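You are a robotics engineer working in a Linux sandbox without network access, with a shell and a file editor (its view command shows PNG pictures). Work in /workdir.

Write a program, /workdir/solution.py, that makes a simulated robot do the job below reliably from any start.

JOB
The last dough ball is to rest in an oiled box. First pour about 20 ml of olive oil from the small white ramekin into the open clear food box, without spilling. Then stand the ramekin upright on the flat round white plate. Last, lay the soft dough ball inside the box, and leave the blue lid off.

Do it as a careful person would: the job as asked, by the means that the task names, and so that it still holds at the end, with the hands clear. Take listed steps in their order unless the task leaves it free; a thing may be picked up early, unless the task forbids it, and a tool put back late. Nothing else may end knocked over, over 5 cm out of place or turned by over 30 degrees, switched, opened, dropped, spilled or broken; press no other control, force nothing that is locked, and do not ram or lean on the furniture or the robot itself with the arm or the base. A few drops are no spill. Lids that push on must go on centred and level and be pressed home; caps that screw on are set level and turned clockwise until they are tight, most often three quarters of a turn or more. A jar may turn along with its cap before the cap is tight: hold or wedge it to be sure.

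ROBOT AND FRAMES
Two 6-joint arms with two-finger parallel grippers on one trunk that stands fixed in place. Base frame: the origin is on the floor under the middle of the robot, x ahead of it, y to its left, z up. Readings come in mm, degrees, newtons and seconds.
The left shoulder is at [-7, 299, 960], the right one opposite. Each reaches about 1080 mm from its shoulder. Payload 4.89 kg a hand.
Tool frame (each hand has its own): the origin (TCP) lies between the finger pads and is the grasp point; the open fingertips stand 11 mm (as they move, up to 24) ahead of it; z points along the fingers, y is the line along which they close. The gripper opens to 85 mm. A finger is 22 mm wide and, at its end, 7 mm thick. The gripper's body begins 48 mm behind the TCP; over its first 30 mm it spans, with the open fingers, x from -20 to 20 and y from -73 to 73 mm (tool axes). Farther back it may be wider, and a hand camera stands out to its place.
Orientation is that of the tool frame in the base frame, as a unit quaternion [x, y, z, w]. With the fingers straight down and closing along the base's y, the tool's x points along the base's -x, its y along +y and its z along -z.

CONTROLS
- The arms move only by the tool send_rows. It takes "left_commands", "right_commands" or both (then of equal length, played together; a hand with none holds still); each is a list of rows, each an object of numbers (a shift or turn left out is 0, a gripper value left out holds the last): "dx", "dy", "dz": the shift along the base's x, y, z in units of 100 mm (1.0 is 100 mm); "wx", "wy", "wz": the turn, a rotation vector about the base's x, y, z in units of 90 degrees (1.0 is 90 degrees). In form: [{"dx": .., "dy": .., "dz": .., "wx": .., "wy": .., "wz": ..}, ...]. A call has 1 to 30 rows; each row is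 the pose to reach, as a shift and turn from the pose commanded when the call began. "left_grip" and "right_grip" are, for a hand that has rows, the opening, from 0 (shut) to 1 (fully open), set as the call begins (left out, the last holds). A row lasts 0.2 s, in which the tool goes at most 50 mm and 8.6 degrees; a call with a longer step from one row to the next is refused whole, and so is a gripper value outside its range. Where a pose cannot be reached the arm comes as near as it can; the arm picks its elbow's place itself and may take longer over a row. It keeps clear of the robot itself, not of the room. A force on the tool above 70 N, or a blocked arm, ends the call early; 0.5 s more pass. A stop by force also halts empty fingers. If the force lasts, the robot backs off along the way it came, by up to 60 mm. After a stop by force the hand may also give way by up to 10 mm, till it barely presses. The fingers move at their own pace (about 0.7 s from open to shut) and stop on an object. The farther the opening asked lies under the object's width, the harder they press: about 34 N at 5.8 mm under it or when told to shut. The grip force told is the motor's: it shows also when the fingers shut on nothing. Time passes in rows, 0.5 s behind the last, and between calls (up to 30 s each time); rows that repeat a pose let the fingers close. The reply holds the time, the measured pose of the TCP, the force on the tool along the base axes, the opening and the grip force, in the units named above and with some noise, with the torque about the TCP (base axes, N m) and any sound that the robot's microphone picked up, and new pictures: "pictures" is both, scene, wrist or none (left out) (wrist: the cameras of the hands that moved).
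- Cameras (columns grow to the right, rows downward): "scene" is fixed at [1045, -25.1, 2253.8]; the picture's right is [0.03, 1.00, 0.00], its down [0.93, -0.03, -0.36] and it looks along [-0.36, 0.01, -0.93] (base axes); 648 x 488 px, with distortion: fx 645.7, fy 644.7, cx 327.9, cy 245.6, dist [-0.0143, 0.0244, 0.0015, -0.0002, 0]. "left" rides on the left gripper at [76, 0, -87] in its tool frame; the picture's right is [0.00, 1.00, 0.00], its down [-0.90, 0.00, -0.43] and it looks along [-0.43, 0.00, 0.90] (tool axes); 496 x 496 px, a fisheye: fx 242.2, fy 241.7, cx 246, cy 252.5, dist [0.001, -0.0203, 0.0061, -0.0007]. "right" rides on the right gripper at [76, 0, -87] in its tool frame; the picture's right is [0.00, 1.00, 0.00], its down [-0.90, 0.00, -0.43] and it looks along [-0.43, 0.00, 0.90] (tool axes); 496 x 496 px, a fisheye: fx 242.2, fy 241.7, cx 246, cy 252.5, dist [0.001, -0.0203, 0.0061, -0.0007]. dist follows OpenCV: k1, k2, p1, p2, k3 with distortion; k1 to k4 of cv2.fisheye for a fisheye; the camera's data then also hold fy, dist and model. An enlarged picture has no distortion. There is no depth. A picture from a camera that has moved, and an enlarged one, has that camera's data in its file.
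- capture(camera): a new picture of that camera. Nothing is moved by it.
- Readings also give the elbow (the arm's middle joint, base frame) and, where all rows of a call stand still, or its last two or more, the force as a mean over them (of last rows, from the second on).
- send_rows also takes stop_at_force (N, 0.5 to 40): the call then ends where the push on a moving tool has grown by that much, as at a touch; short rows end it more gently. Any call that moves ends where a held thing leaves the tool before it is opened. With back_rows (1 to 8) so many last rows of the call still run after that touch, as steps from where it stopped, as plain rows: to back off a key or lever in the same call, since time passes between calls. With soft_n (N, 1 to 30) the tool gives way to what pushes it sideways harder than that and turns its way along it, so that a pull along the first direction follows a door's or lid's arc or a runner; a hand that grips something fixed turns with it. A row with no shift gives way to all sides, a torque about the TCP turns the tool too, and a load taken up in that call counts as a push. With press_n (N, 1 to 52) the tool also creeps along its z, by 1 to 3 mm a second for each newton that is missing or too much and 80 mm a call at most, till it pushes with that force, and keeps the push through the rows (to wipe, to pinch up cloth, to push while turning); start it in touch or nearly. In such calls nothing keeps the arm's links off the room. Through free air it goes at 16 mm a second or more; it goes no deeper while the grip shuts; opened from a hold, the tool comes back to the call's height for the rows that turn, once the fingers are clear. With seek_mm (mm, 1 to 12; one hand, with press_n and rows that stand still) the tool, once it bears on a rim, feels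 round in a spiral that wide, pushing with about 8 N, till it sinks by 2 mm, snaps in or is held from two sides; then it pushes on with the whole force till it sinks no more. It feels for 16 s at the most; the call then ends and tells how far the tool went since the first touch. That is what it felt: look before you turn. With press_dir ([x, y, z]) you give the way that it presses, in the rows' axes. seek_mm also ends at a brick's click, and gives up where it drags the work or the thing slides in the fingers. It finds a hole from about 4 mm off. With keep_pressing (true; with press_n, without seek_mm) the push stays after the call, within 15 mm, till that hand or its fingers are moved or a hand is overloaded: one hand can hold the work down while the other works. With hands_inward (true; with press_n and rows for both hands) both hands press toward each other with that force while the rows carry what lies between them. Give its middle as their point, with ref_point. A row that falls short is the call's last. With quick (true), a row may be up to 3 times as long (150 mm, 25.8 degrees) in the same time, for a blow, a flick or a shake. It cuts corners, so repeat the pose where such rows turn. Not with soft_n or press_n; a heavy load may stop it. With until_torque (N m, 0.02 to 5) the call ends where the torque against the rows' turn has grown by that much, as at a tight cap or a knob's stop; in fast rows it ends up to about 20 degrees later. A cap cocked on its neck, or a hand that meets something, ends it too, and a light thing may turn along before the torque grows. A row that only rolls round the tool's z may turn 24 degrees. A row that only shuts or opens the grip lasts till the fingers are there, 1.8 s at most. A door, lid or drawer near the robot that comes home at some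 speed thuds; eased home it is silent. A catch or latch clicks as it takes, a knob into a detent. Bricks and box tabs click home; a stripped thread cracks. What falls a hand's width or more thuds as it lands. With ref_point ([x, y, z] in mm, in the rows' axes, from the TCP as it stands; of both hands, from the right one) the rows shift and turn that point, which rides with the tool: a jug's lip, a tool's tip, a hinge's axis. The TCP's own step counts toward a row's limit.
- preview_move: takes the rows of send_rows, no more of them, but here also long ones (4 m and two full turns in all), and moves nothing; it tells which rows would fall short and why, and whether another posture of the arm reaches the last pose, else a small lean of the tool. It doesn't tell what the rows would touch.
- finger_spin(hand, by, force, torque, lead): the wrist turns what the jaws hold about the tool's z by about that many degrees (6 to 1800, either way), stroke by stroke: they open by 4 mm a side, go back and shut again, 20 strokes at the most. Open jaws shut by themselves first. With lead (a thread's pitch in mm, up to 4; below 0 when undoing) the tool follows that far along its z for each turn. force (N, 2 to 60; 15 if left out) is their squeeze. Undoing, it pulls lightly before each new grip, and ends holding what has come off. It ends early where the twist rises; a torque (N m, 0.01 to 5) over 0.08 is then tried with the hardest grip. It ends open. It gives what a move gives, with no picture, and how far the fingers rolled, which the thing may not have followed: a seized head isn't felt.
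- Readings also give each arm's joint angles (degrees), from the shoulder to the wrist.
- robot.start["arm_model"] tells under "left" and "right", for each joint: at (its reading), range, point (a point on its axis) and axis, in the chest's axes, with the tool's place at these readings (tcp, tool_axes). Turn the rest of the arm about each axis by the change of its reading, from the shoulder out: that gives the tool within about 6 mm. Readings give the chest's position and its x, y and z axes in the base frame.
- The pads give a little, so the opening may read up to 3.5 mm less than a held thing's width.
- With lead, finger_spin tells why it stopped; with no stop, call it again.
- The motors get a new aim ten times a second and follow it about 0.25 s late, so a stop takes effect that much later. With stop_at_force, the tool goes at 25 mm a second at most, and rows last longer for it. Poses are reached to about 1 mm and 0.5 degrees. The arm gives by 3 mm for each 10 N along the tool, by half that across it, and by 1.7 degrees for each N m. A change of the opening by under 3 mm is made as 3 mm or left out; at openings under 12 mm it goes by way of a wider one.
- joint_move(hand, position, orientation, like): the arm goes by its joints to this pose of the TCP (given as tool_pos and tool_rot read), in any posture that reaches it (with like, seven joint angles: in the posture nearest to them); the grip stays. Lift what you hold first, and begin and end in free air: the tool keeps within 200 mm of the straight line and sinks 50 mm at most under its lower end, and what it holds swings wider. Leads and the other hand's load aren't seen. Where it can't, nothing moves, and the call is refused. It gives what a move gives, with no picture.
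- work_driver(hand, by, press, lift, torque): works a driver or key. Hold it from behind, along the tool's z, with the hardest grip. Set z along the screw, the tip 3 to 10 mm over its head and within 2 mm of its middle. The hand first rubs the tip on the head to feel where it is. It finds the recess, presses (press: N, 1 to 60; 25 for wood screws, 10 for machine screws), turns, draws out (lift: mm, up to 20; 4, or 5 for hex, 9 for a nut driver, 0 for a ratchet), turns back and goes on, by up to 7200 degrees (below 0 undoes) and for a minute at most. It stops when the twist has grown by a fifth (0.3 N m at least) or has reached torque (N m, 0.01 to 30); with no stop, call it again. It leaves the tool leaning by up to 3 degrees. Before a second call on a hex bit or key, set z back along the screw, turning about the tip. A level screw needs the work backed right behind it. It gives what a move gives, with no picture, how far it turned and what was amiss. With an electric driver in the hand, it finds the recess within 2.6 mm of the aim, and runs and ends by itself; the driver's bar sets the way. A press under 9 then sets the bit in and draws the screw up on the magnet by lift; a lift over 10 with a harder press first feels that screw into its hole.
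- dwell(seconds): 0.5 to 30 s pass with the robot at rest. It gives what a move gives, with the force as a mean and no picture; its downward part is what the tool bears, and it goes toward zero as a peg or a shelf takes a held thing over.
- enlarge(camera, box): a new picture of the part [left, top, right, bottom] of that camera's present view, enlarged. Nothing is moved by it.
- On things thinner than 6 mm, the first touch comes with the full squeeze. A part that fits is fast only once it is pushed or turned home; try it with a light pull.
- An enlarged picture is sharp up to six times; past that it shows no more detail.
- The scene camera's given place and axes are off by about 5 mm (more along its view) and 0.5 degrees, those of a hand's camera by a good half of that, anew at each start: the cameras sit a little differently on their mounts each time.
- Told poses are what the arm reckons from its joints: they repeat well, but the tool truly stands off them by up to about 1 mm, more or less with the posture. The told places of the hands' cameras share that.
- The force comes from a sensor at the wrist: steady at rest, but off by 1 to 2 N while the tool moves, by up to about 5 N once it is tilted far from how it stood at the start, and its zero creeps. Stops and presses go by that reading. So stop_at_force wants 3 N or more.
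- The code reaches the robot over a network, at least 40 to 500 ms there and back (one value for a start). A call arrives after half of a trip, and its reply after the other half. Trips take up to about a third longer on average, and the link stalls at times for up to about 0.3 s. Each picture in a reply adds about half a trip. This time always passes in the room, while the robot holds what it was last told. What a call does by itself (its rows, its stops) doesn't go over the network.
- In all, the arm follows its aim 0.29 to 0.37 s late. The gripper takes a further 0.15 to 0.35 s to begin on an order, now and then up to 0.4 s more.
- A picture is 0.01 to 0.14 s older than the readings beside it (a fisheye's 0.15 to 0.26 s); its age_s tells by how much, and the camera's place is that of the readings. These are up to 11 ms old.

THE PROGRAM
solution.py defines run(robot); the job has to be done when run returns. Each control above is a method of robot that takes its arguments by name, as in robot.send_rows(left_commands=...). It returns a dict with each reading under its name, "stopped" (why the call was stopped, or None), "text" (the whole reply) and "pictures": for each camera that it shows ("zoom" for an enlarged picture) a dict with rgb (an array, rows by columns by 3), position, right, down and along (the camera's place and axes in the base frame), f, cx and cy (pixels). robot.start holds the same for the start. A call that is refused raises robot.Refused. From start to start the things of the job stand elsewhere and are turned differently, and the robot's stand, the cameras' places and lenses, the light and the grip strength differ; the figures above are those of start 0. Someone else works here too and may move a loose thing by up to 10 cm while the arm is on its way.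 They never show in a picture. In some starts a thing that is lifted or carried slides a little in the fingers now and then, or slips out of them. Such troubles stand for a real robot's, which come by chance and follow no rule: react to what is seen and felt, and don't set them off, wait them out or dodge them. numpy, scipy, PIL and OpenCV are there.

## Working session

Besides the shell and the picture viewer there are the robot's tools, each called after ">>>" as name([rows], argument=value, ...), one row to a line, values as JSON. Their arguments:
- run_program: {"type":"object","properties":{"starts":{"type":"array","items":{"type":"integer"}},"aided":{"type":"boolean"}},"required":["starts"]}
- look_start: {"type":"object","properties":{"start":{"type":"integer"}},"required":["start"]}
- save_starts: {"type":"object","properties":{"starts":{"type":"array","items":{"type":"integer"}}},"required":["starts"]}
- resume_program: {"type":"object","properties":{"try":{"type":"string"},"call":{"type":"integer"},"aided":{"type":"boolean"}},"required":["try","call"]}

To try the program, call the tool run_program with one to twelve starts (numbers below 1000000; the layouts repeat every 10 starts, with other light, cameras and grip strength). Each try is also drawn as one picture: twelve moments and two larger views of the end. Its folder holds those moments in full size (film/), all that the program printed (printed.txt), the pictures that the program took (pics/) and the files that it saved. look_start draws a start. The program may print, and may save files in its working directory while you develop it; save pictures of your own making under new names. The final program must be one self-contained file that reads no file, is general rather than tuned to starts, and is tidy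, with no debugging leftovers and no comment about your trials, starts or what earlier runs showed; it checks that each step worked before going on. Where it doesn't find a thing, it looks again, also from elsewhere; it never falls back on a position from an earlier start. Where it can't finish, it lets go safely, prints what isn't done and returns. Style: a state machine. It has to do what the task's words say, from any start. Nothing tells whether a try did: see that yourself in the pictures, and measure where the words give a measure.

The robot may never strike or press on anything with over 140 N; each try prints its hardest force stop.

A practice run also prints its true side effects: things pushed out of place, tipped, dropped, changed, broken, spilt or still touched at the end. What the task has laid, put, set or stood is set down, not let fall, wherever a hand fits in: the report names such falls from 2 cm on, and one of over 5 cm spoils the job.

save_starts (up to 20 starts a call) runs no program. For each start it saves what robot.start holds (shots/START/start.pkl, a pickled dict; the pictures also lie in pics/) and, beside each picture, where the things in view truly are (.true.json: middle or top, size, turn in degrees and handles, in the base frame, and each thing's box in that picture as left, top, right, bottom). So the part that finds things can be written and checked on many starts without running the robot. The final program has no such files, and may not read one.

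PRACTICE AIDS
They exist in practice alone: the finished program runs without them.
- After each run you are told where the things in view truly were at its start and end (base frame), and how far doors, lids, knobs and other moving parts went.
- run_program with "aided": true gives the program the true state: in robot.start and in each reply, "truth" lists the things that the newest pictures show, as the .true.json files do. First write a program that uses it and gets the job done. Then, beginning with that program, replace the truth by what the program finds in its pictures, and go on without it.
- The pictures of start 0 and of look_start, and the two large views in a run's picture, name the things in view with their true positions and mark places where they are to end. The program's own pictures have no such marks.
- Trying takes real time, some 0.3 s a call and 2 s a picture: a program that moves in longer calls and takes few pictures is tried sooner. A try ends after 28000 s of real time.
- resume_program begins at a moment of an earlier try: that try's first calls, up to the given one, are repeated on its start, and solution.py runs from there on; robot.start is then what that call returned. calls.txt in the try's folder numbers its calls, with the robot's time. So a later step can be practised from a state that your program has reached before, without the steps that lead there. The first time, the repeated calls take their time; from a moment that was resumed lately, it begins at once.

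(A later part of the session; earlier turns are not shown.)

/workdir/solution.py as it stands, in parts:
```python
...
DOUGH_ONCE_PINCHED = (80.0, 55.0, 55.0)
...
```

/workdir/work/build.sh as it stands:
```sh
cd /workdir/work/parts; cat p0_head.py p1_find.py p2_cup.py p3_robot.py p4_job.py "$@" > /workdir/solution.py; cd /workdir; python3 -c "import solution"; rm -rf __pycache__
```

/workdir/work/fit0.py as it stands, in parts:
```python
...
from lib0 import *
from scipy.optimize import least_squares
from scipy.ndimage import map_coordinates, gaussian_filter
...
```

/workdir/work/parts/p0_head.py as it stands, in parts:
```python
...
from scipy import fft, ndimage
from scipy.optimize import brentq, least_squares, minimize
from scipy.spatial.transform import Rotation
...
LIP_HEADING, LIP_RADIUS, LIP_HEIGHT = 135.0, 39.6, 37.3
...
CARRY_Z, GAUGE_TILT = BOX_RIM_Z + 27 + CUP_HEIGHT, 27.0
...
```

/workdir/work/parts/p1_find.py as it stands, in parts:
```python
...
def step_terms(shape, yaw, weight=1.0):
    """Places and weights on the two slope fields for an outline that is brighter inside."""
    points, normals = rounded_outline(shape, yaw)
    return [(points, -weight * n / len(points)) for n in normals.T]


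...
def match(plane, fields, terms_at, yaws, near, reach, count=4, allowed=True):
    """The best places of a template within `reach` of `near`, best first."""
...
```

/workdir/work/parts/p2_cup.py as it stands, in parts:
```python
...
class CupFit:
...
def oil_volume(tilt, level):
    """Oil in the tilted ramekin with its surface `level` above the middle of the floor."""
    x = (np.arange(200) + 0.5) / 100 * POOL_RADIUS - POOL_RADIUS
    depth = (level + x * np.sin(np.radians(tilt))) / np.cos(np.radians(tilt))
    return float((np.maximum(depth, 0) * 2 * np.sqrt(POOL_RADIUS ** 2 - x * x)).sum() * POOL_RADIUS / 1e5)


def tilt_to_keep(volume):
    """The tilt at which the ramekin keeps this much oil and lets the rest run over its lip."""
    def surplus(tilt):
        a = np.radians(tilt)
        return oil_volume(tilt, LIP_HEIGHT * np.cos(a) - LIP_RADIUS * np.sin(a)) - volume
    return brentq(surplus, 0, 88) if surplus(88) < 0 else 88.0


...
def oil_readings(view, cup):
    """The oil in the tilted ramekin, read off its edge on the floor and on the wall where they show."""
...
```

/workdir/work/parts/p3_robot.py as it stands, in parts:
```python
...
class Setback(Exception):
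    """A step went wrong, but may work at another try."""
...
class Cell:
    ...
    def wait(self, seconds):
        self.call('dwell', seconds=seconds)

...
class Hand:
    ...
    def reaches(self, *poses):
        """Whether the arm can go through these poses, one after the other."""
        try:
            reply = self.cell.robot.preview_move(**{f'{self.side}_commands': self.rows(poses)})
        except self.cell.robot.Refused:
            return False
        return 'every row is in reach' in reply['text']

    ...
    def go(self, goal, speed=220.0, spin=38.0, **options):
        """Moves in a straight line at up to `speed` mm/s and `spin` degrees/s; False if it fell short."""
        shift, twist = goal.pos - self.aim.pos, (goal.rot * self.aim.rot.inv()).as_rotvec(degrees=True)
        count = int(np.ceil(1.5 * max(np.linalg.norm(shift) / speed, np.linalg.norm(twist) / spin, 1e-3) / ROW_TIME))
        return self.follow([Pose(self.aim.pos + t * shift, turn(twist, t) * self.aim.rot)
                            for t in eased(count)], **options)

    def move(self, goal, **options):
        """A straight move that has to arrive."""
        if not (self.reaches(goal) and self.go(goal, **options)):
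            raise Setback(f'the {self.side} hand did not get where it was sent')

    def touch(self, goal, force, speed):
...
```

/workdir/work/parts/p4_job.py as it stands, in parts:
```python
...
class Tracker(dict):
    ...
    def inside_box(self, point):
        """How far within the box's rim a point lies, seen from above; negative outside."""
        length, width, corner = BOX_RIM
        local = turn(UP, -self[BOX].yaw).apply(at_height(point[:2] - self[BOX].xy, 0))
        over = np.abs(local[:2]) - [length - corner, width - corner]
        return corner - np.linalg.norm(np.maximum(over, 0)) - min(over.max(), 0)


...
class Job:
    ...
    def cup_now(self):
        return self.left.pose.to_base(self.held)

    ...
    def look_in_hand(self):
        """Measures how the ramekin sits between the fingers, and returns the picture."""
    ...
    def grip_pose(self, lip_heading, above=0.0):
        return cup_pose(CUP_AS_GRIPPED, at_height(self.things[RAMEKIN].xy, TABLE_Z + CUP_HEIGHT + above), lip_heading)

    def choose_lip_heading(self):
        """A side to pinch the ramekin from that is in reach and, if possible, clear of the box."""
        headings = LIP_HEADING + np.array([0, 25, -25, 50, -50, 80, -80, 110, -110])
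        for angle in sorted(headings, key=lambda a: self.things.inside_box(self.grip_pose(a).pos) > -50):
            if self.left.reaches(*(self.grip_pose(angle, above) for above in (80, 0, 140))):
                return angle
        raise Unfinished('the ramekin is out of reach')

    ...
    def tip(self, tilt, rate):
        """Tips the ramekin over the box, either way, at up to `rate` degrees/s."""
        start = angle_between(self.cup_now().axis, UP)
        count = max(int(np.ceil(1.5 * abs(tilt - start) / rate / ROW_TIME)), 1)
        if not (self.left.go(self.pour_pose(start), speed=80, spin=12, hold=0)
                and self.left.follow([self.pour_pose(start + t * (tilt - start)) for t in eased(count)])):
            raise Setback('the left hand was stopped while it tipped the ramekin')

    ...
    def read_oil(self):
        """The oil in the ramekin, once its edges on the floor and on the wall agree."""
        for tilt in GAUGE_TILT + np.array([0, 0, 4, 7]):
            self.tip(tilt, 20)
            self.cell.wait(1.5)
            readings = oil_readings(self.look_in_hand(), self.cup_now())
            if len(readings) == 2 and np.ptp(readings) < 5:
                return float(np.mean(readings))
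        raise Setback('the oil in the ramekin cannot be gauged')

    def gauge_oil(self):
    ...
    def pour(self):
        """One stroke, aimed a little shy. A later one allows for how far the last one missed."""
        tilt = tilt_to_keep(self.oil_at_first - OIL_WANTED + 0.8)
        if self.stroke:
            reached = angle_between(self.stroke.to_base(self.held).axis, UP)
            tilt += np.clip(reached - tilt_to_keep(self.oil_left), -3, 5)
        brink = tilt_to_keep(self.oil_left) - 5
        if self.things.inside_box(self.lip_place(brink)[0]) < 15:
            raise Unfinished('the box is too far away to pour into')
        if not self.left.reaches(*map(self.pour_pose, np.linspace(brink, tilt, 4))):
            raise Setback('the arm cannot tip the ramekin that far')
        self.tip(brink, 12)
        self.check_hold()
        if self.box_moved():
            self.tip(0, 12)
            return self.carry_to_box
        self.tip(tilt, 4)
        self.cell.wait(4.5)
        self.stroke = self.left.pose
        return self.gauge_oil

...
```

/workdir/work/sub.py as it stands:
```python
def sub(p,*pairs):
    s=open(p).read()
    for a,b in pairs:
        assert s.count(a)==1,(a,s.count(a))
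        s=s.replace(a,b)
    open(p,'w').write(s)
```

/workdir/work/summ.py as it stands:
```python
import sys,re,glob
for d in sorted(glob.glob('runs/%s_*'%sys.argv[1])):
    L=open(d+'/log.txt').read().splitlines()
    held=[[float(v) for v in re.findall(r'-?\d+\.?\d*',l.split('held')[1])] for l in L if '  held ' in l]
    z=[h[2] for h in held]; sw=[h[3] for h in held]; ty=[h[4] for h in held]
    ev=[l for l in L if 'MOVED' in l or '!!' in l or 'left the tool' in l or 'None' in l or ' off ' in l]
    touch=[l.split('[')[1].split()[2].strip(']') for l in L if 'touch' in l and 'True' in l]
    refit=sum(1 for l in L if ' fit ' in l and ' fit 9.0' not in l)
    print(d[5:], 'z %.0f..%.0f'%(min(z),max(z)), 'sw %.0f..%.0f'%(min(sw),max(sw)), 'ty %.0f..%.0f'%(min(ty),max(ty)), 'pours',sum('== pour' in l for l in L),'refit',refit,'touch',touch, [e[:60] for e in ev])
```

>>> run_program(starts=[60,61,62,63,64,65,66,67,68,69,73,74])

```text
start 60: the program ran to its end; ended at 113 s after 66 calls; force stops 0; side effects: spilled 20 ml or g; something was spilt; picture: runs/031_start60/film.png
truly, at the start (base frame, mm): oil ramekin middle [679.0, 12.0, 923.0], turned 70.0 degrees; food box middle [607.0, -184.0, 934.0], turned -2.0 degrees; side plate middle [650.0, 230.0, 910.0], turned -90.0 degrees; dough ball middle [885.0, -229.0, 917.0]; lid middle [650.0, -450.0, 918.0], turned -90.0 degrees
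truly, at the end (base frame, mm): oil ramekin middle [680.0, 14.0, 923.0], turned 82.0 degrees; food box middle [607.0, -184.0, 934.0], turned -2.0 degrees; side plate middle [650.0, 230.0, 910.0], turned -90.0 degrees; dough ball middle [885.0, -229.0, 917.0]; lid middle [650.0, -450.0, 918.0], turned -90.0 degrees
gauge 38.8 -> 18.3 poured 20.5

start 61: the program ran to its end; ended at 108 s after 66 calls; force stops 0; side effects: spilled 19 ml or g; something was spilt; picture: runs/031_start61/film.png
truly, at the start (base frame, mm): oil ramekin middle [590.0, 100.0, 923.0], turned -90.0 degrees; food box middle [535.0, -72.0, 934.0], turned 76.0 degrees; side plate middle [563.0, 269.0, 910.0], turned -83.0 degrees; dough ball middle [835.0, -179.0, 917.0]; basil sprig middle [762.0, 413.0, 997.0], turned -111.0 degrees; basil sprig middle [720.0, 476.0, 989.0], turned -85.0 degrees; basil sprig middle [753.0, 504.0, 999.0], turned -103.0 degrees; basil sprig middle [827.0, 443.0, 986.0], turned -92.0 degrees; serving spoon middle [881.0, 299.0, 955.0], turned -87.0 degrees
truly, at the end (base frame, mm): oil ramekin middle [591.0, 102.0, 923.0], turned -78.0 degrees; food box middle [535.0, -72.0, 934.0], turned 76.0 degrees; side plate middle [563.0, 269.0, 910.0], turned -83.0 degrees; dough ball middle [835.0, -179.0, 917.0]; lid middle [600.0, -400.0, 918.0], turned -90.0 degrees; basil sprig middle [720.0, 476.0, 989.0], turned -85.0 degrees; basil sprig middle [762.0, 413.0, 997.0], turned -111.0 degrees; basil sprig middle [753.0, 504.0, 999.0], turned -103.0 degrees
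gauge 38.3 -> 19.4 poured 18.9

start 62: the program ran to its end; ended at 107 s after 66 calls; force stops 0; side effects: spilled 19 ml or g; something was spilt; picture: runs/031_start62/film.png
truly, at the start (base frame, mm): oil ramekin middle [666.0, 70.0, 923.0], turned -66.0 degrees; food box middle [653.0, -129.0, 934.0], turned -33.0 degrees; side plate middle [645.0, 308.0, 910.0], turned -90.0 degrees; dough ball middle [935.0, -229.0, 917.0]; lid middle [700.0, -450.0, 918.0], turned -90.0 degrees; basil sprig middle [820.0, 426.0, 989.0], turned -85.0 degrees; basil sprig middle [862.0, 363.0, 997.0], turned -111.0 degrees
truly, at the end (base frame, mm): oil ramekin middle [666.0, 71.0, 923.0], turned -55.0 degrees; food box middle [653.0, -129.0, 934.0], turned -33.0 degrees; side plate middle [645.0, 308.0, 910.0], turned -90.0 degrees; dough ball middle [935.0, -229.0, 917.0]
gauge 38.8 -> 19.1 poured 19.7

start 63: the program ran to its end; ended at 135 s after 66 calls; force stops 0; side effects: spilled 19 ml or g; something was spilt; picture: runs/031_start63/film.png
truly, at the start (base frame, mm): oil ramekin middle [736.0, 69.0, 923.0], turned 163.0 degrees; food box middle [686.0, -149.0, 934.0], turned 82.0 degrees; side plate middle [632.0, 326.0, 910.0], turned 87.0 degrees; dough ball middle [935.0, -279.0, 917.0]
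truly, at the end (base frame, mm): oil ramekin middle [735.0, 71.0, 923.0], turned 179.0 degrees; food box middle [686.0, -149.0, 934.0], turned 82.0 degrees; side plate middle [632.0, 326.0, 910.0], turned 87.0 degrees; dough ball middle [935.0, -279.0, 917.0]
gauge 38.7 -> 19.2 poured 19.5

start 64: the program ran to its end; ended at 104 s after 66 calls; force stops 0; side effects: spilled 20 ml or g; something was spilt; picture: runs/031_start64/film.png
truly, at the start (base frame, mm): oil ramekin middle [682.0, 78.0, 923.0], turned 179.0 degrees; food box middle [591.0, -130.0, 934.0], turned -54.0 degrees; side plate middle [580.0, 417.0, 910.0], turned 174.0 degrees; dough ball middle [885.0, -179.0, 917.0]; basil sprig middle [812.0, 413.0, 997.0], turned -111.0 degrees; basil sprig middle [770.0, 476.0, 989.0], turned -85.0 degrees; basil sprig middle [803.0, 504.0, 999.0], turned -103.0 degrees
truly, at the end (base frame, mm): oil ramekin middle [682.0, 80.0, 923.0], turned -169.0 degrees; food box middle [591.0, -130.0, 934.0], turned -54.0 degrees; side plate middle [580.0, 417.0, 910.0], turned 174.0 degrees; dough ball middle [885.0, -179.0, 917.0]; lid middle [650.0, -400.0, 918.0], turned -90.0 degrees
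gauge 38.9 -> 18.8 poured 20.1

start 65: the program ran to its end; ended at 108 s after 66 calls; force stops 0; side effects: spilled 19 ml or g; something was spilt; picture: runs/031_start65/film.png
truly, at the start (base frame, mm): oil ramekin middle [715.0, 61.0, 923.0], turned -57.0 degrees; food box middle [641.0, -173.0, 934.0], turned 168.0 degrees; side plate middle [641.0, 320.0, 910.0], turned 6.0 degrees; dough ball middle [935.0, -179.0, 917.0]; lid middle [700.0, -400.0, 918.0], turned -90.0 degrees
truly, at the end (base frame, mm): oil ramekin middle [715.0, 64.0, 923.0], turned -40.0 degrees; food box middle [641.0, -173.0, 934.0], turned 168.0 degrees; side plate middle [641.0, 320.0, 910.0], turned 6.0 degrees; dough ball middle [935.0, -179.0, 917.0]
gauge 38.9 -> 19.3 poured 19.5

start 66: the program ran to its end; ended at 131 s after 77 calls; force stops 0; side effects: spilled 20 ml or g; something was spilt; picture: runs/031_start66/film.png
truly, at the start (base frame, mm): oil ramekin middle [642.0, -6.0, 923.0], turned 94.0 degrees; food box middle [639.0, -205.0, 934.0], turned 79.0 degrees; side plate middle [607.0, 240.0, 910.0], turned 89.0 degrees; dough ball middle [885.0, -229.0, 917.0]; lid middle [650.0, -450.0, 918.0], turned -90.0 degrees
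truly, at the end (base frame, mm): oil ramekin middle [643.0, -5.0, 923.0], turned 96.0 degrees; food box middle [639.0, -205.0, 934.0], turned 79.0 degrees; side plate middle [607.0, 240.0, 910.0], turned 89.0 degrees; dough ball middle [885.0, -229.0, 917.0]; lid middle [650.0, -450.0, 918.0], turned -90.0 degrees
truly, parts that move: kitchen scale tare button slides from 0 (shut) to 2 (open) mm: -0 at the start, -0 to -0 on the way, -0 at the end
gauge 39.6 -> 18.2 poured 21.3

start 67: the program ran to its end; ended at 127 s after 66 calls; force stops 0; side effects: spilled 18 ml or g; something was spilt; picture: runs/031_start67/film.png
truly, at the start (base frame, mm): oil ramekin middle [615.0, -43.0, 923.0], turned 78.0 degrees; food box middle [547.0, -254.0, 934.0], turned 10.0 degrees; side plate middle [527.0, 199.0, 910.0], turned 96.0 degrees; dough ball middle [835.0, -279.0, 917.0]; lid middle [600.0, -500.0, 918.0], turned -90.0 degrees; basil sprig middle [762.0, 313.0, 997.0], turned -111.0 degrees
truly, at the end (base frame, mm): oil ramekin middle [616.0, -42.0, 923.0], turned 75.0 degrees; food box middle [547.0, -254.0, 934.0], turned 10.0 degrees; side plate middle [527.0, 199.0, 910.0], turned 96.0 degrees; dough ball middle [835.0, -279.0, 917.0]; lid middle [600.0, -500.0, 918.0], turned -90.0 degrees; basil sprig middle [720.0, 376.0, 989.0], turned -85.0 degrees; basil sprig middle [753.0, 404.0, 999.0], turned -103.0 degrees; basil sprig middle [762.0, 313.0, 997.0], turned -111.0 degrees
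gauge 39.1 -> 20.1 poured 18.9

start 68: the program ran to its end; ended at 104 s after 66 calls; force stops 0; side effects: spilled 20 ml or g; something was spilt; picture: runs/031_start68/film.png
truly, at the start (base frame, mm): oil ramekin middle [547.0, 222.0, 923.0], turned -145.0 degrees; food box middle [527.0, -105.0, 934.0], turned -96.0 degrees; side plate middle [524.0, 447.0, 910.0], turned 93.0 degrees; dough ball middle [835.0, -179.0, 917.0]; lid middle [600.0, -400.0, 918.0], turned -90.0 degrees; basil sprig middle [762.0, 413.0, 997.0], turned -111.0 degrees; basil sprig middle [720.0, 476.0, 989.0], turned -85.0 degrees; basil sprig middle [753.0, 504.0, 999.0], turned -103.0 degrees; basil sprig middle [827.0, 443.0, 986.0], turned -92.0 degrees
truly, at the end (base frame, mm): oil ramekin middle [547.0, 222.0, 923.0], turned -129.0 degrees; food box middle [527.0, -105.0, 934.0], turned -96.0 degrees; side plate middle [524.0, 447.0, 910.0], turned 93.0 degrees; dough ball middle [835.0, -179.0, 917.0]; lid middle [600.0, -400.0, 918.0], turned -90.0 degrees; basil sprig middle [720.0, 476.0, 989.0], turned -85.0 degrees; basil sprig middle [762.0, 413.0, 997.0], turned -111.0 degrees; basil sprig middle [753.0, 504.0, 999.0], turned -103.0 degrees
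gauge 38.3 -> 18.8 poured 19.5

start 69: the program ran to its end; ended at 112 s after 66 calls; force stops 0; side effects: spilled 20 ml or g; something was spilt; picture: runs/031_start69/film.png
truly, at the start (base frame, mm): oil ramekin middle [676.0, -26.0, 923.0], turned 159.0 degrees; food box middle [609.0, -253.0, 934.0], turned 49.0 degrees; side plate middle [650.0, 180.0, 910.0], turned -90.0 degrees; dough ball middle [885.0, -279.0, 917.0]; lid middle [650.0, -500.0, 918.0], turned -90.0 degrees
truly, at the end (base frame, mm): oil ramekin middle [676.0, -24.0, 923.0], turned 166.0 degrees; food box middle [609.0, -253.0, 934.0], turned 49.0 degrees; side plate middle [650.0, 180.0, 910.0], turned -90.0 degrees; dough ball middle [885.0, -279.0, 917.0]; lid middle [650.0, -500.0, 918.0], turned -90.0 degrees
truly, parts that move: kitchen scale tare button slides from 0 (shut) to 2 (open) mm: -0 at the start, -0 to -0 on the way, -0 at the end
gauge 37.8 -> 18.9 poured 18.9

start 73: the program ran to its end; ended at 109 s after 66 calls; force stops 0; side effects: spilled 20 ml or g; something was spilt; picture: runs/031_start73/film.png
truly, at the start (base frame, mm): oil ramekin middle [736.0, 69.0, 923.0], turned 163.0 degrees; food box middle [686.0, -149.0, 934.0], turned 82.0 degrees; side plate middle [632.0, 326.0, 910.0], turned 87.0 degrees; dough ball middle [935.0, -279.0, 917.0]
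truly, at the end (base frame, mm): oil ramekin middle [737.0, 71.0, 923.0], turned 176.0 degrees; food box middle [686.0, -149.0, 934.0], turned 82.0 degrees; side plate middle [632.0, 326.0, 910.0], turned 87.0 degrees; dough ball middle [935.0, -279.0, 917.0]
truly, parts that move: kitchen scale tare button slides from 0 (shut) to 2 (open) mm: -0 at the start, -0 to -0 on the way, -0 at the end
gauge 38.6 -> 17.6 poured 20.9

start 74: the program ran to its end; ended at 123 s after 73 calls; force stops 0; side effects: spilled 20 ml or g; something was spilt; picture: runs/031_start74/film.png
truly, at the start (base frame, mm): oil ramekin middle [682.0, 78.0, 923.0], turned 179.0 degrees; food box middle [591.0, -130.0, 934.0], turned -54.0 degrees; side plate middle [580.0, 417.0, 910.0], turned 174.0 degrees; dough ball middle [885.0, -179.0, 917.0]; lid middle [650.0, -400.0, 918.0], turned -90.0 degrees; basil sprig middle [812.0, 413.0, 997.0], turned -111.0 degrees; basil sprig middle [770.0, 476.0, 989.0], turned -85.0 degrees; basil sprig middle [803.0, 504.0, 999.0], turned -103.0 degrees
truly, at the end (base frame, mm): oil ramekin middle [682.0, 80.0, 923.0], turned -173.0 degrees; food box middle [591.0, -130.0, 934.0], turned -54.0 degrees; side plate middle [580.0, 417.0, 910.0], turned 174.0 degrees; dough ball middle [885.0, -179.0, 917.0]; lid middle [650.0, -400.0, 918.0], turned -90.0 degrees
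truly, parts that move: kitchen scale tare button slides from 0 (shut) to 2 (open) mm: -0 at the start, -0 to -0 on the way, -0 at the end
gauge 37.7 -> 18.0 poured 19.7
```

```bash
cd /workdir/work && cat > /tmp/e.py <<'E'
import sys; sys.path.insert(0,'/workdir/work')
from sub import sub
sub('/workdir/work/parts/p2_cup.py',
('''    def surplus(tilt):
        a = np.radians(tilt)
        return oil_volume(tilt, LIP_HEIGHT * np.cos(a) - LIP_RADIUS * np.sin(a)) - volume
    return brentq(surplus, 0, 88) if surplus(88) < 0 else 88.0
''','''    tilts = np.arange(88.0, -1, -1)
    lip_levels = LIP_HEIGHT * np.cos(np.radians(tilts)) - LIP_RADIUS * np.sin(np.radians(tilts))
    return float(np.interp(volume, list(map(oil_volume, tilts, lip_levels)), tilts))
'''))
sub('/workdir/work/parts/p0_head.py',
('import brentq, least_squares','import least_squares'))
sub('/workdir/work/parts/p3_robot.py',
('''        if not (self.reaches(goal) and self.go(goal, **options)):
            raise Setback(f'the {self.side} hand did not get where it was sent')
''','''        if not self.reaches(goal):
            raise Setback(f'the {self.side} hand cannot reach its goal')
        if not self.go(goal, **options):
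            raise Setback(f"the {self.side} hand fell short ({self.cell.reply['stopped'] or 'out of reach'})")
'''))
sub('/workdir/work/parts/p4_job.py',
('''        """A side to pinch the ramekin from that is in reach and, if possible, clear of the box."""
        headings = LIP_HEADING + np.array([0, 25, -25, 50, -50, 80, -80, 110, -110])
        for angle in sorted(headings, key=lambda a: self.things.inside_box(self.grip_pose(a).pos) > -50):
''','''        """A side to pinch the ramekin from that is in reach and as clear of the box's wall as can be."""
        def room(angle):
            return min(abs(self.things.inside_box(self.grip_pose(angle).pos)), 50)

        headings = LIP_HEADING + np.array([0, 25, -25, 50, -50, 80, -80, 110, -110])
        for angle in sorted(headings, key=room, reverse=True):
'''),
('''        """The oil in the ramekin, once its edges on the floor and on the wall agree."""
        for tilt in GAUGE_TILT + np.array([0, 0, 4, 7]):
            self.tip(tilt, 20)
            self.cell.wait(1.5)
            readings = oil_readings(self.look_in_hand(), self.cup_now())
            if len(readings) == 2 and np.ptp(readings) < 5:
                return float(np.mean(readings))
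        raise Setback('the oil in the ramekin cannot be gauged')
''','''        """The oil in the ramekin, tipped a little but well short of running over, once two readings agree."""
        rough = self.oil_left
        if rough is None:
            rough = max(oil_readings(self.look_in_hand(), self.cup_now()), default=0.0)
        first_tilt, readings = np.clip(tilt_to_keep(rough) - 12, 0, GAUGE_TILT), []
        for tilt in first_tilt + np.array([0, 0, 4, 7]):
            self.tip(tilt, 20)
            self.cell.wait(1.5)
            readings = (readings + oil_readings(self.look_in_hand(), self.cup_now()))[-2:]
            if len(readings) == 2 and np.ptp(readings) < 5.5:
                return float(np.mean(readings))
        raise Setback('the oil in the ramekin cannot be gauged')
'''),
('OIL_WANTED + 0.8)','OIL_WANTED + 0.4)'))
E
python3 /tmp/e.py; sh build.sh dev.py; cat parts/p1_find.py
```

```text
# ---------------------------------------------------------------- finding things on the table

class Map:
    """A view redrawn on a level plane round `middle`; rows run along x and columns along y."""

    def __init__(self, view, z, middle, half, cell):
        self.cell = cell
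        half = np.broadcast_to(half, 2)
        axes = [m + np.arange(-h, h + cell / 2, cell) for m, h in zip(middle, half)]
        self.xy = np.stack(np.meshgrid(*axes, indexing='ij'), -1)
        pixels = view.project(at_height(self.xy, z)).astype(np.float32)
        step = np.median(np.linalg.norm(np.diff(pixels, axis=0), axis=-1))
        self.log = cv2.remap(blur(view.log, max(0.4 * step, 0.5)), pixels, None, cv2.INTER_LINEAR,
                             borderMode=cv2.BORDER_REPLICATE)
        self.seen = view.shows(pixels).astype(np.float32)
        self.red, self.blue = self.log[..., 0], self.log[..., 2]
        self.yellow = self.log[..., :2].mean(-1) - self.blue

    def slope(self, image, sigma, knee):
        """Squashed gradient, as two fields."""
        gx, gy = np.gradient(blur(image, sigma / self.cell), self.cell)
        scale = self.seen / np.sqrt(gx * gx + gy * gy + knee * knee)
        return [gx * scale, gy * scale]

    def ridge(self, image, sigma, knee):
        """Squashed curvature, as three fields; bright lines count as positive."""
        gx, gy = np.gradient(blur(image, sigma / self.cell), self.cell)
        (xx, xy), yy = np.gradient(gx, self.cell), np.gradient(gy, self.cell, axis=1)
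        scale = -self.seen / np.sqrt(xx * xx + 2 * xy * xy + yy * yy + knee * knee)
        return [xx * scale, xy * scale, yy * scale]

    def at(self, image, xy):
        return sample(image, (xy - self.xy[0, 0])[..., ::-1] / self.cell)

    def disc(self, image, xy, inner, outer):
        reach = np.linalg.norm(self.xy - xy, axis=-1)
        return image[(reach >= inner) & (reach <= outer)]


def rounded_outline(shape, yaw, count=120):
    """Points and outward normals of a rounded rectangle (or a circle) about the origin."""
    length, width, corner = shape
    normals = heading(np.arange(4)[:, None] * 90 + np.linspace(0, 90, 16))[..., :2]
    hubs = np.array([[1, 1], [-1, 1], [-1, -1], [1, -1]]) * [length - corner, width - corner]
    table = np.concatenate([hubs[:, None] + corner * normals, normals], -1).reshape(-1, 4)
    table = np.concatenate([table, table[:1]])
    way = np.r_[0, np.cumsum(np.linalg.norm(np.diff(table[:, :2], axis=0), axis=1) + 1e-6)]
    even = np.linspace(0, way[-1], count, endpoint=False)
    table = np.stack([np.interp(even, way, column) for column in table.T], -1)
    spin = turn(UP, yaw).as_matrix()[:2, :2]
    return table[:, :2] @ spin.T, table[:, 2:] @ spin.T


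def step_terms(shape, yaw, weight=1.0):
    """Places and weights on the two slope fields for an outline that is brighter inside."""
    points, normals = rounded_outline(shape, yaw)
    return [(points, -weight * n / len(points)) for n in normals.T]


def line_terms(shape, yaw, weight=1.0):
    """Places and weights on the three ridge fields for an outline drawn as a bright line."""
    points, normals = rounded_outline(shape, yaw)
    nx, ny = normals.T
    return [(points, weight * w / len(points)) for w in (nx * nx, 2 * nx * ny, ny * ny)]


def match(plane, fields, terms_at, yaws, near, reach, count=4, allowed=True):
    """The best places of a template within `reach` of `near`, best first."""
    shape = [fft.next_fast_len(n + int(120 / plane.cell), real=True) for n in fields[0].shape]
    spectra = [fft.rfft2(field.astype(np.float32), shape) for field in fields]
    scores = []
    for yaw in yaws:
        total = 0
        for spectrum, (points, weights) in zip(spectra, terms_at(yaw)):
            kernel = np.zeros(shape, np.float32)
            np.add.at(kernel, tuple(np.round(-points / plane.cell).astype(int).T), weights)
            total = total + spectrum * fft.rfft2(kernel)
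        scores.append(fft.irfft2(total, shape)[:fields[0].shape[0], :fields[0].shape[1]])
    best, which = np.max(scores, 0), np.argmax(scores, 0)
    best[~((np.linalg.norm(plane.xy - near, axis=-1) <= reach) & allowed)] = -1

    def misfit(p):
        return -sum(plane.at(field, p[:2] + points) @ weights
                    for field, (points, weights) in zip(fields, terms_at(p[2])))

    found = []
    for _ in range(count):
        cell = np.unravel_index(best.argmax(), best.shape)
        start = np.r_[plane.xy[cell], yaws[which[cell]]]
        fit = minimize(misfit, start, method='Nelder-Mead', options={
            'initial_simplex': start + np.vstack([np.zeros(3), 1.5 * np.eye(3)]),
            'xatol': 0.1, 'fatol': 1e-3, 'maxfev': 120})
        found.append(Sighting(fit.x[:2], float(fit.x[2]), float(-fit.fun)))
        best[np.linalg.norm(plane.xy - start[:2], axis=-1) < 40] = -1
    return sorted(found, key=lambda sighting: -sighting.score)


def search_map(view, z, near, reach, size, cell):
    """A map that covers a thing of radius `size` anywhere within reach of `near`."""
    return Map(view, z, near, np.minimum(reach + size + 10, TABLE_HALF), cell)


def find_box(view, near, reach):
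    """The clear box: a bright rim line, a brighter floor outline below it, and nothing blue."""
    rim, floor = (search_map(view, z, near, reach, 115, 2.0) for z in (BOX_RIM_Z, BOX_FLOOR_Z))
    fields = rim.ridge(rim.red, 2.0, 0.0004) + floor.slope(floor.red, 2.5, 0.0012)

    def terms_at(yaw):
        return line_terms(BOX_RIM, yaw, 0.85) + step_terms(BOX_FLOOR, yaw, 0.15)

    on_table = ndimage.maximum_filter(blur(floor.log.min(-1), 6), 25) > np.percentile(floor.log.min(-1), 90) - 0.4
    for found in match(rim, fields, terms_at, np.arange(0, 180, 3.0), near, reach, allowed=on_table):
        if abs(np.median(floor.disc(floor.yellow, found.xy, 0, 70))) < 0.35:
            yield found


def find_plate(view, near, reach):
    """The plate: a disc of its size that is brighter than what lies round it."""
    plane = search_map(view, PLATE_RIM_Z, near, reach, PLATE_RADIUS, 2.0)
    fields = plane.slope(plane.red, 2.5, 0.002)
    yield from match(plane, fields, lambda yaw: step_terms([PLATE_RADIUS] * 3, 0), [0.0], near, reach)


def find_dough(view, near, reach):
    """The dough: a round or oval patch of its size that is yellower than what lies round it."""
    plane = search_map(view, DOUGH_EDGE_Z, near, reach, DOUGH_RADIUS + 20, 2.0)
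    fields = plane.slope(plane.yellow + 0.3 * plane.red, 6.0, 0.003)
    balls = match(plane, fields, lambda yaw: step_terms([DOUGH_RADIUS] * 3, 0), [0.0], near, reach, 2)
    ovals = match(plane, fields, lambda yaw: step_terms(DOUGH_ONCE_PINCHED, yaw), np.arange(0, 180, 15.0), near, reach, 2)
    yield from sorted(balls + ovals, key=lambda sighting: -sighting.score)


def find_cup(view, near, reach):
    """The upright ramekin: a bright ring round a dark, greenish disc of oil."""
    rim, oil = (search_map(view, TABLE_Z + z, near, reach, CUP_RADIUS + 20, 1.0 if reach < 200 else 2.0)
                for z in (CUP_HEIGHT, CUP_HEIGHT + CUP_FLOOR + 7))
    fields = rim.ridge(rim.red, 2.0, 0.002) + rim.slope(rim.blue, 2.0, 0.02) + oil.slope(oil.blue, 2.0, 0.02)
    terms = (line_terms([CUP_WALL_RADIUS + 0.5] * 3, 0, 0.4)
             + step_terms([LIP_RADIUS] * 3, 0, -0.35) + step_terms([CUP_BORE] * 3, 0, -0.35))
    green = rim.log[..., 1] - rim.blue
    for found in match(rim, fields, lambda yaw: terms, [0.0], near, reach, 8):
        if np.percentile(rim.disc(green, found.xy, 0, 36), 80) - np.median(rim.disc(green, found.xy, 40, 44)) > 0.05:
            yield found
```

>>> run_program(starts=[86,87,88,89,90,91,92,93,94,95,96,97])

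```text
start 86: the program ran to its end; ended at 225 s after 144 calls; force stops 0; side effects: none; picture: runs/032_start86/film.png
truly, at the start (base frame, mm): oil ramekin middle [642.0, -6.0, 923.0], turned 94.0 degrees; food box middle [639.0, -205.0, 934.0], turned 79.0 degrees; side plate middle [607.0, 240.0, 910.0], turned 89.0 degrees; dough ball middle [885.0, -229.0, 917.0]
truly, at the end (base frame, mm): oil ramekin middle [611.0, 240.0, 929.0], turned 90.0 degrees; food box middle [640.0, -205.0, 934.0], turned 79.0 degrees; side plate middle [607.0, 240.0, 910.0], turned 89.0 degrees; dough ball middle [643.0, -205.0, 923.0]; lid middle [650.0, -450.0, 918.0], turned -90.0 degrees
truly, parts that move: kitchen scale tare button slides from 0 (shut) to 2 (open) mm: -0 at the start, -0 to -0 on the way, -0 at the end
Oil poured: 19.4 of 40.2 ml.
All done.

start 87: the program ran to its end; ended at 245 s after 151 calls; force stops 0; side effects: none; picture: runs/032_start87/film.png
truly, at the start (base frame, mm): oil ramekin middle [615.0, -43.0, 923.0], turned 78.0 degrees; food box middle [547.0, -254.0, 934.0], turned 10.0 degrees; side plate middle [527.0, 199.0, 910.0], turned 96.0 degrees; dough ball middle [835.0, -279.0, 917.0]; lid middle [600.0, -500.0, 918.0], turned -90.0 degrees
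truly, at the end (base frame, mm): oil ramekin middle [531.0, 200.0, 929.0], turned 78.0 degrees; food box middle [547.0, -254.0, 934.0], turned 10.0 degrees; side plate middle [527.0, 199.0, 910.0], turned 96.0 degrees; dough ball middle [549.0, -254.0, 921.0]; basil sprig middle [720.0, 376.0, 989.0], turned -85.0 degrees; lid middle [600.0, -500.0, 918.0], turned -90.0 degrees; basil sprig middle [753.0, 404.0, 999.0], turned -103.0 degrees; basil sprig middle [762.0, 313.0, 997.0], turned -111.0 degrees
Oil poured: 20.3 of 39.1 ml.
All done.

start 88: the program ran to its end; ended at 223 s after 144 calls; force stops 0; side effects: none; picture: runs/032_start88/film.png
truly, at the start (base frame, mm): oil ramekin middle [547.0, 222.0, 923.0], turned -145.0 degrees; food box middle [527.0, -105.0, 934.0], turned -96.0 degrees; side plate middle [524.0, 447.0, 910.0], turned 93.0 degrees; dough ball middle [835.0, -179.0, 917.0]; lid middle [600.0, -400.0, 918.0], turned -90.0 degrees; basil sprig middle [762.0, 413.0, 997.0], turned -111.0 degrees
truly, at the end (base frame, mm): oil ramekin middle [527.0, 445.0, 929.0], turned -155.0 degrees; food box middle [527.0, -105.0, 934.0], turned -96.0 degrees; side plate middle [524.0, 447.0, 910.0], turned 93.0 degrees; dough ball middle [528.0, -103.0, 924.0]; lid middle [600.0, -400.0, 918.0], turned -90.0 degrees; basil sprig middle [720.0, 476.0, 989.0], turned -85.0 degrees; basil sprig middle [762.0, 413.0, 997.0], turned -111.0 degrees; basil sprig middle [753.0, 504.0, 999.0], turned -103.0 degrees
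truly, parts that move: kitchen scale tare button slides from 0 (shut) to 2 (open) mm: -0 at the start, -0 to -0 on the way, -0 at the end
Oil poured: 20.6 of 39.2 ml.
All done.

start 89: the program ran to its end; ended at 306 s after 161 calls; force stops 0; side effects: none; picture: runs/032_start89/film.png
truly, at the start (base frame, mm): oil ramekin middle [676.0, -26.0, 923.0], turned 159.0 degrees; food box middle [609.0, -253.0, 934.0], turned 49.0 degrees; side plate middle [650.0, 180.0, 910.0], turned -90.0 degrees; dough ball middle [885.0, -279.0, 917.0]; lid middle [650.0, -500.0, 918.0], turned -90.0 degrees
truly, at the end (base frame, mm): oil ramekin middle [650.0, 180.0, 929.0], turned 159.0 degrees; food box middle [609.0, -253.0, 934.0], turned 49.0 degrees; side plate middle [650.0, 180.0, 910.0], turned -90.0 degrees; dough ball middle [610.0, -251.0, 921.0]; lid middle [650.0, -500.0, 918.0], turned -90.0 degrees
truly, parts that move: kitchen scale tare button slides from 0 (shut) to 2 (open) mm: -0 at the start, -0 to -0 on the way, -0 at the end
Oil poured: 21.3 of 37.9 ml.
All done.

start 90: the program ran to its end; ended at 238 s after 146 calls; force stops 0; side effects: none; picture: runs/032_start90/film.png
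truly, at the start (base frame, mm): oil ramekin middle [679.0, 12.0, 923.0], turned 70.0 degrees; food box middle [607.0, -184.0, 934.0], turned -2.0 degrees; side plate middle [650.0, 230.0, 910.0], turned -90.0 degrees; dough ball middle [885.0, -229.0, 917.0]; lid middle [650.0, -450.0, 918.0], turned -90.0 degrees
truly, at the end (base frame, mm): oil ramekin middle [650.0, 230.0, 929.0], turned 70.0 degrees; food box middle [607.0, -184.0, 934.0], turned -2.0 degrees; side plate middle [650.0, 230.0, 910.0], turned -90.0 degrees; dough ball middle [609.0, -184.0, 922.0]; lid middle [650.0, -450.0, 918.0], turned -90.0 degrees
truly, parts that move: kitchen scale tare button slides from 0 (shut) to 2 (open) mm: -0 at the start, -0 to -0 on the way, -0 at the end
Oil poured: 20.2 of 40.8 ml.
All done.

start 91: the program ran to its end; ended at 247 s after 143 calls; force stops 0; side effects: none; picture: runs/032_start91/film.png
truly, at the start (base frame, mm): oil ramekin middle [590.0, 100.0, 923.0], turned -90.0 degrees; food box middle [535.0, -72.0, 934.0], turned 77.0 degrees; side plate middle [563.0, 269.0, 910.0], turned -83.0 degrees; dough ball middle [835.0, -179.0, 917.0]; lid middle [600.0, -400.0, 918.0], turned -90.0 degrees
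truly, at the end (base frame, mm): oil ramekin middle [564.0, 270.0, 929.0], turned -93.0 degrees; food box middle [536.0, -71.0, 934.0], turned 77.0 degrees; side plate middle [563.0, 269.0, 910.0], turned -83.0 degrees; dough ball middle [537.0, -70.0, 921.0]; lid middle [600.0, -400.0, 918.0], turned -90.0 degrees; basil sprig middle [720.0, 476.0, 989.0], turned -85.0 degrees; basil sprig middle [762.0, 413.0, 997.0], turned -111.0 degrees; basil sprig middle [753.0, 504.0, 999.0], turned -103.0 degrees
truly, parts that move: kitchen scale tare button slides from 0 (shut) to 2 (open) mm: -0 at the start, -0 to -0 on the way, -0 at the end
Oil poured: 20.0 of 39.1 ml.
All done.

start 92: the program ran to its end; ended at 238 s after 159 calls; force stops 0; side effects: none; picture: runs/032_start92/film.png
truly, at the start (base frame, mm): oil ramekin middle [666.0, 70.0, 923.0], turned -66.0 degrees; food box middle [653.0, -129.0, 934.0], turned -33.0 degrees; side plate middle [645.0, 308.0, 910.0], turned -90.0 degrees; dough ball middle [935.0, -229.0, 917.0]
truly, at the end (base frame, mm): oil ramekin middle [644.0, 311.0, 929.0], turned -62.0 degrees; food box middle [654.0, -126.0, 934.0], turned -33.0 degrees; side plate middle [645.0, 308.0, 910.0], turned -90.0 degrees; dough ball middle [656.0, -120.0, 923.0]
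truly, parts that move: kitchen scale tare button slides from 0 (shut) to 2 (open) mm: -0 at the start, -0 to -0 on the way, -0 at the end
Oil poured: 21.7 of 39.2 ml.
All done.

start 93: the program ran to its end; ended at 223 s after 146 calls; force stops 0; side effects: none; picture: runs/032_start93/film.png
truly, at the start (base frame, mm): oil ramekin middle [736.0, 69.0, 923.0], turned 163.0 degrees; food box middle [686.0, -149.0, 934.0], turned 82.0 degrees; side plate middle [632.0, 326.0, 910.0], turned 87.0 degrees; dough ball middle [935.0, -279.0, 917.0]
truly, at the end (base frame, mm): oil ramekin middle [630.0, 328.0, 929.0], turned 164.0 degrees; food box middle [689.0, -147.0, 934.0], turned 82.0 degrees; side plate middle [632.0, 326.0, 910.0], turned 87.0 degrees; dough ball middle [690.0, -143.0, 920.0]
Oil poured: 20.9 of 39.0 ml.
All done.

start 94: the program ran to its end; ended at 286 s after 145 calls; force stops 0; side effects: none; picture: runs/032_start94/film.png
truly, at the start (base frame, mm): oil ramekin middle [682.0, 78.0, 923.0], turned 179.0 degrees; food box middle [591.0, -130.0, 934.0], turned -54.0 degrees; side plate middle [580.0, 417.0, 910.0], turned 174.0 degrees; dough ball middle [885.0, -179.0, 917.0]
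truly, at the end (base frame, mm): oil ramekin middle [580.0, 419.0, 929.0], turned 175.0 degrees; food box middle [591.0, -130.0, 934.0], turned -54.0 degrees; side plate middle [580.0, 417.0, 910.0], turned 174.0 degrees; dough ball middle [594.0, -130.0, 922.0]; lid middle [650.0, -400.0, 918.0], turned -90.0 degrees
Oil poured: 22.6 of 39.2 ml.
All done.

start 95: the program ran to its end; ended at 207 s after 145 calls; force stops 0; side effects: none; picture: runs/032_start95/film.png
truly, at the start (base frame, mm): oil ramekin middle [715.0, 61.0, 923.0], turned -57.0 degrees; food box middle [641.0, -173.0, 934.0], turned 168.0 degrees; side plate middle [641.0, 320.0, 910.0], turned 6.0 degrees; dough ball middle [935.0, -179.0, 917.0]
truly, at the end (base frame, mm): oil ramekin middle [640.0, 322.0, 929.0], turned -58.0 degrees; food box middle [641.0, -173.0, 934.0], turned 168.0 degrees; side plate middle [641.0, 320.0, 910.0], turned 6.0 degrees; dough ball middle [641.0, -174.0, 922.0]
truly, parts that move: kitchen scale tare button slides from 0 (shut) to 2 (open) mm: -0 at the start, -0 to -0 on the way, -0 at the end
Oil poured: 21.6 of 38.4 ml.
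All done.

start 96: the program ran to its end; ended at 248 s after 145 calls; force stops 0; side effects: none; picture: runs/032_start96/film.png
truly, at the start (base frame, mm): oil ramekin middle [642.0, -6.0, 923.0], turned 94.0 degrees; food box middle [639.0, -205.0, 934.0], turned 79.0 degrees; side plate middle [607.0, 240.0, 910.0], turned 89.0 degrees; dough ball middle [885.0, -229.0, 917.0]
truly, at the end (base frame, mm): oil ramekin middle [611.0, 243.0, 929.0], turned 94.0 degrees; food box middle [639.0, -205.0, 934.0], turned 79.0 degrees; side plate middle [607.0, 240.0, 910.0], turned 89.0 degrees; dough ball middle [642.0, -202.0, 922.0]; lid middle [650.0, -450.0, 918.0], turned -90.0 degrees
truly, parts that move: kitchen scale tare button slides from 0 (shut) to 2 (open) mm: -0 at the start, -0 to -0 on the way, -0 at the end
Oil poured: 20.9 of 38.7 ml.
All done.

start 97: the program ran to its end; ended at 236 s after 143 calls; force stops 0; side effects: none; picture: runs/032_start97/film.png
truly, at the start (base frame, mm): oil ramekin middle [615.0, -43.0, 923.0], turned 78.0 degrees; food box middle [547.0, -254.0, 934.0], turned 10.0 degrees; side plate middle [527.0, 199.0, 910.0], turned 96.0 degrees; dough ball middle [835.0, -279.0, 917.0]; lid middle [600.0, -500.0, 918.0], turned -90.0 degrees
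truly, at the end (base frame, mm): oil ramekin middle [527.0, 202.0, 929.0], turned 76.0 degrees; food box middle [547.0, -254.0, 934.0], turned 10.0 degrees; side plate middle [527.0, 199.0, 910.0], turned 96.0 degrees; dough ball middle [547.0, -256.0, 921.0]; lid middle [600.0, -500.0, 918.0], turned -90.0 degrees; basil sprig middle [720.0, 376.0, 989.0], turned -85.0 degrees; basil sprig middle [753.0, 404.0, 999.0], turned -103.0 degrees; basil sprig middle [762.0, 313.0, 997.0], turned -111.0 degrees
truly, parts that move: kitchen scale tare button slides from 0 (shut) to 2 (open) mm: -0 at the start, -0 to -0 on the way, -0 at the end
Oil poured: 20.2 of 39.1 ml.
All done.
```

```bash
cd /workdir && for d in runs/032_*; do echo $d $(grep ' oil \[' $d/log.txt | sed 's/ cup.*//' | cut -d' ' -f3- | tr '\n' ' '); done; python3 work/summ.py 032 2>&1 | head -80
```

```text
runs/032_start86 [] [41.1 39.3] [19.3 22.4]
runs/032_start87 [21.1] [39.6 38.6] [17.7 19.8]
runs/032_start88 [24.7] [39.7 38.6] [17.4 19.7]
runs/032_start89 [20.9] [37. 38.7] [15.6 17.5]
runs/032_start90 [] [42.3 39.3] [19.3 21.8]
runs/032_start91 [25.1] [38.6 39.7] [17.4 20.8]
runs/032_start92 [] [39.1 39.2] [16.2 18.7]
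runs/032_start93 [] [39. 39.] [17.1 19. ]
runs/032_start94 [] [37.5 40.9] [15.2 17.9]
runs/032_start95 [25.7] [37.7 39. ] [15.1 18.4]
runs/032_start96 [] [38.7 38.7] [16.4 19.3]
runs/032_start97 [] [40.1 38.1] [17.4 20.3]
032_start86 z -2..-1 sw 0..1 ty 4..5 pours 1 refit 0 touch ['949.5', '960.5'] []
032_start87 z -3..-2 sw -1..-0 ty 4..4 pours 1 refit 0 touch ['949.5', '958.6'] ['6 spot food box scene None', '7 spot food box scene None', '8 spot food box scene None']
032_start88 z -1..3 sw -2..-0 ty 3..4 pours 1 refit 0 touch ['954.2', '966.3'] ['80 spot plate scene None']
032_start89 z -3..-2 sw -1..-0 ty 3..4 pours 1 refit 0 touch ['950.1', '958.9'] ['6 spot food box scene None', '7 spot food box scene None', '8 spot food box scene None', '26 spot food box right None', '62 spot food box right None', '63 spot food box scene None', '66 spot food box right None']
032_start90 z -3..2 sw -1..0 ty 4..5 pours 1 refit 0 touch ['953.9', '959.9'] ['77 spot plate scene None', '81 spot plate scene None']
032_start91 z -3..-2 sw 0..1 ty 4..5 pours 1 refit 0 touch ['949.9', '959.9'] []
032_start92 z -4..-2 sw -0..1 ty 4..5 pours 1 refit 0 touch ['950.1', '959.1'] ['6 spot food box scene None', '7 spot food box scene None', '8 spot food box scene None', '85 spot plate scene None', '89 spot plate scene None']
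032_start93 z -3..-1 sw -1..0 ty 3..4 pours 1 refit 0 touch ['949.6', '958.9'] []
032_start94 z -2..-1 sw -1..-0 ty 3..4 pours 1 refit 0 touch ['949.5', '962.'] []
032_start95 z -2..11 sw -0..1 ty 3..5 pours 1 refit 0 touch ['962.5', '960.6'] ['113   off right [0.5 0.8 8.3] ']
032_start96 z -5..-2 sw -0..1 ty 3..5 pours 1 refit 0 touch ['950.', '959.4'] ['80 spot plate scene None']
032_start97 z -2..2 sw -1..0 ty 4..5 pours 1 refit 0 touch ['953.6', '959.5'] []
```

```bash
cd /workdir/work && cat > /tmp/e.py <<'E'
import sys; sys.path.insert(0,'/workdir/work')
from sub import sub
sub('/workdir/work/parts/p4_job.py',
('OIL_WANTED + 0.4)','OIL_WANTED + 0.7)'))
sub('/workdir/work/parts/p1_find.py',
('''    ovals = match(plane, fields, lambda yaw: step_terms(DOUGH_ONCE_PINCHED, yaw), np.arange(0, 180, 15.0), near, reach, 2)
''','''    ovals = match(plane, fields, lambda yaw: step_terms(DOUGH_ONCE_PINCHED, yaw),
                  np.arange(0, 180, 15.0), near, reach, 2)
'''))
E
python3 /tmp/e.py; sh build.sh; cd /workdir; wc solution.py; awk 'length>116{print FILENAME":"FNR": "length}' solution.py; python3 - <<'E'
import ast,re,collections
src=open('/workdir/solution.py').read(); t=ast.parse(src)
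words=collections.Counter(re.findall(r'[A-Za-z_]\w*',src))
names=set()
for n in ast.walk(t):
    if isinstance(n,(ast.FunctionDef,ast.ClassDef)): names.add(n.name)
    if isinstance(n,ast.Name) and isinstance(n.ctx,ast.Store): names.add(n.id)
    if isinstance(n,ast.Attribute) and isinstance(n.ctx,ast.Store): names.add(n.attr)
    if isinstance(n,ast.alias): names.add(n.asname or n.name)
    if isinstance(n,ast.arg): names.add(n.arg)
print([n for n in names if words[n]<2])
for f in ast.walk(t):
    if isinstance(f,ast.FunctionDef):
        st={n.id for n in ast.walk(f) if isinstance(n,ast.Name) and isinstance(n.ctx,ast.Store)}|{a.arg for a in f.args.args}
        ld={n.id for n in ast.walk(f) if isinstance(n,ast.Name) and isinstance(n.ctx,ast.Load)}
        if st-ld-{'_','self'}: print(f.name,st-ld)
E
grep -n -i -E 'open\(|truth|trial|debug|runs|start[0-9 ]' solution.py
```

```text
 1208  6193 55658 solution.py
solution.py:321: 117
solution.py:646: 117
solution.py:945: 118
['on_plane']
267:        start = np.r_[plane.xy[cell], yaws[which[cell]]]
269:            'initial_simplex': start + np.vstack([np.zeros(3), 1.5 * np.eye(3)]),
999:        start = angle_between(self.cup_now().axis, UP)
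1002:                and self.left.follow([self.pour_pose(start + t * (tilt - start)) for t in eased(count)])):
```

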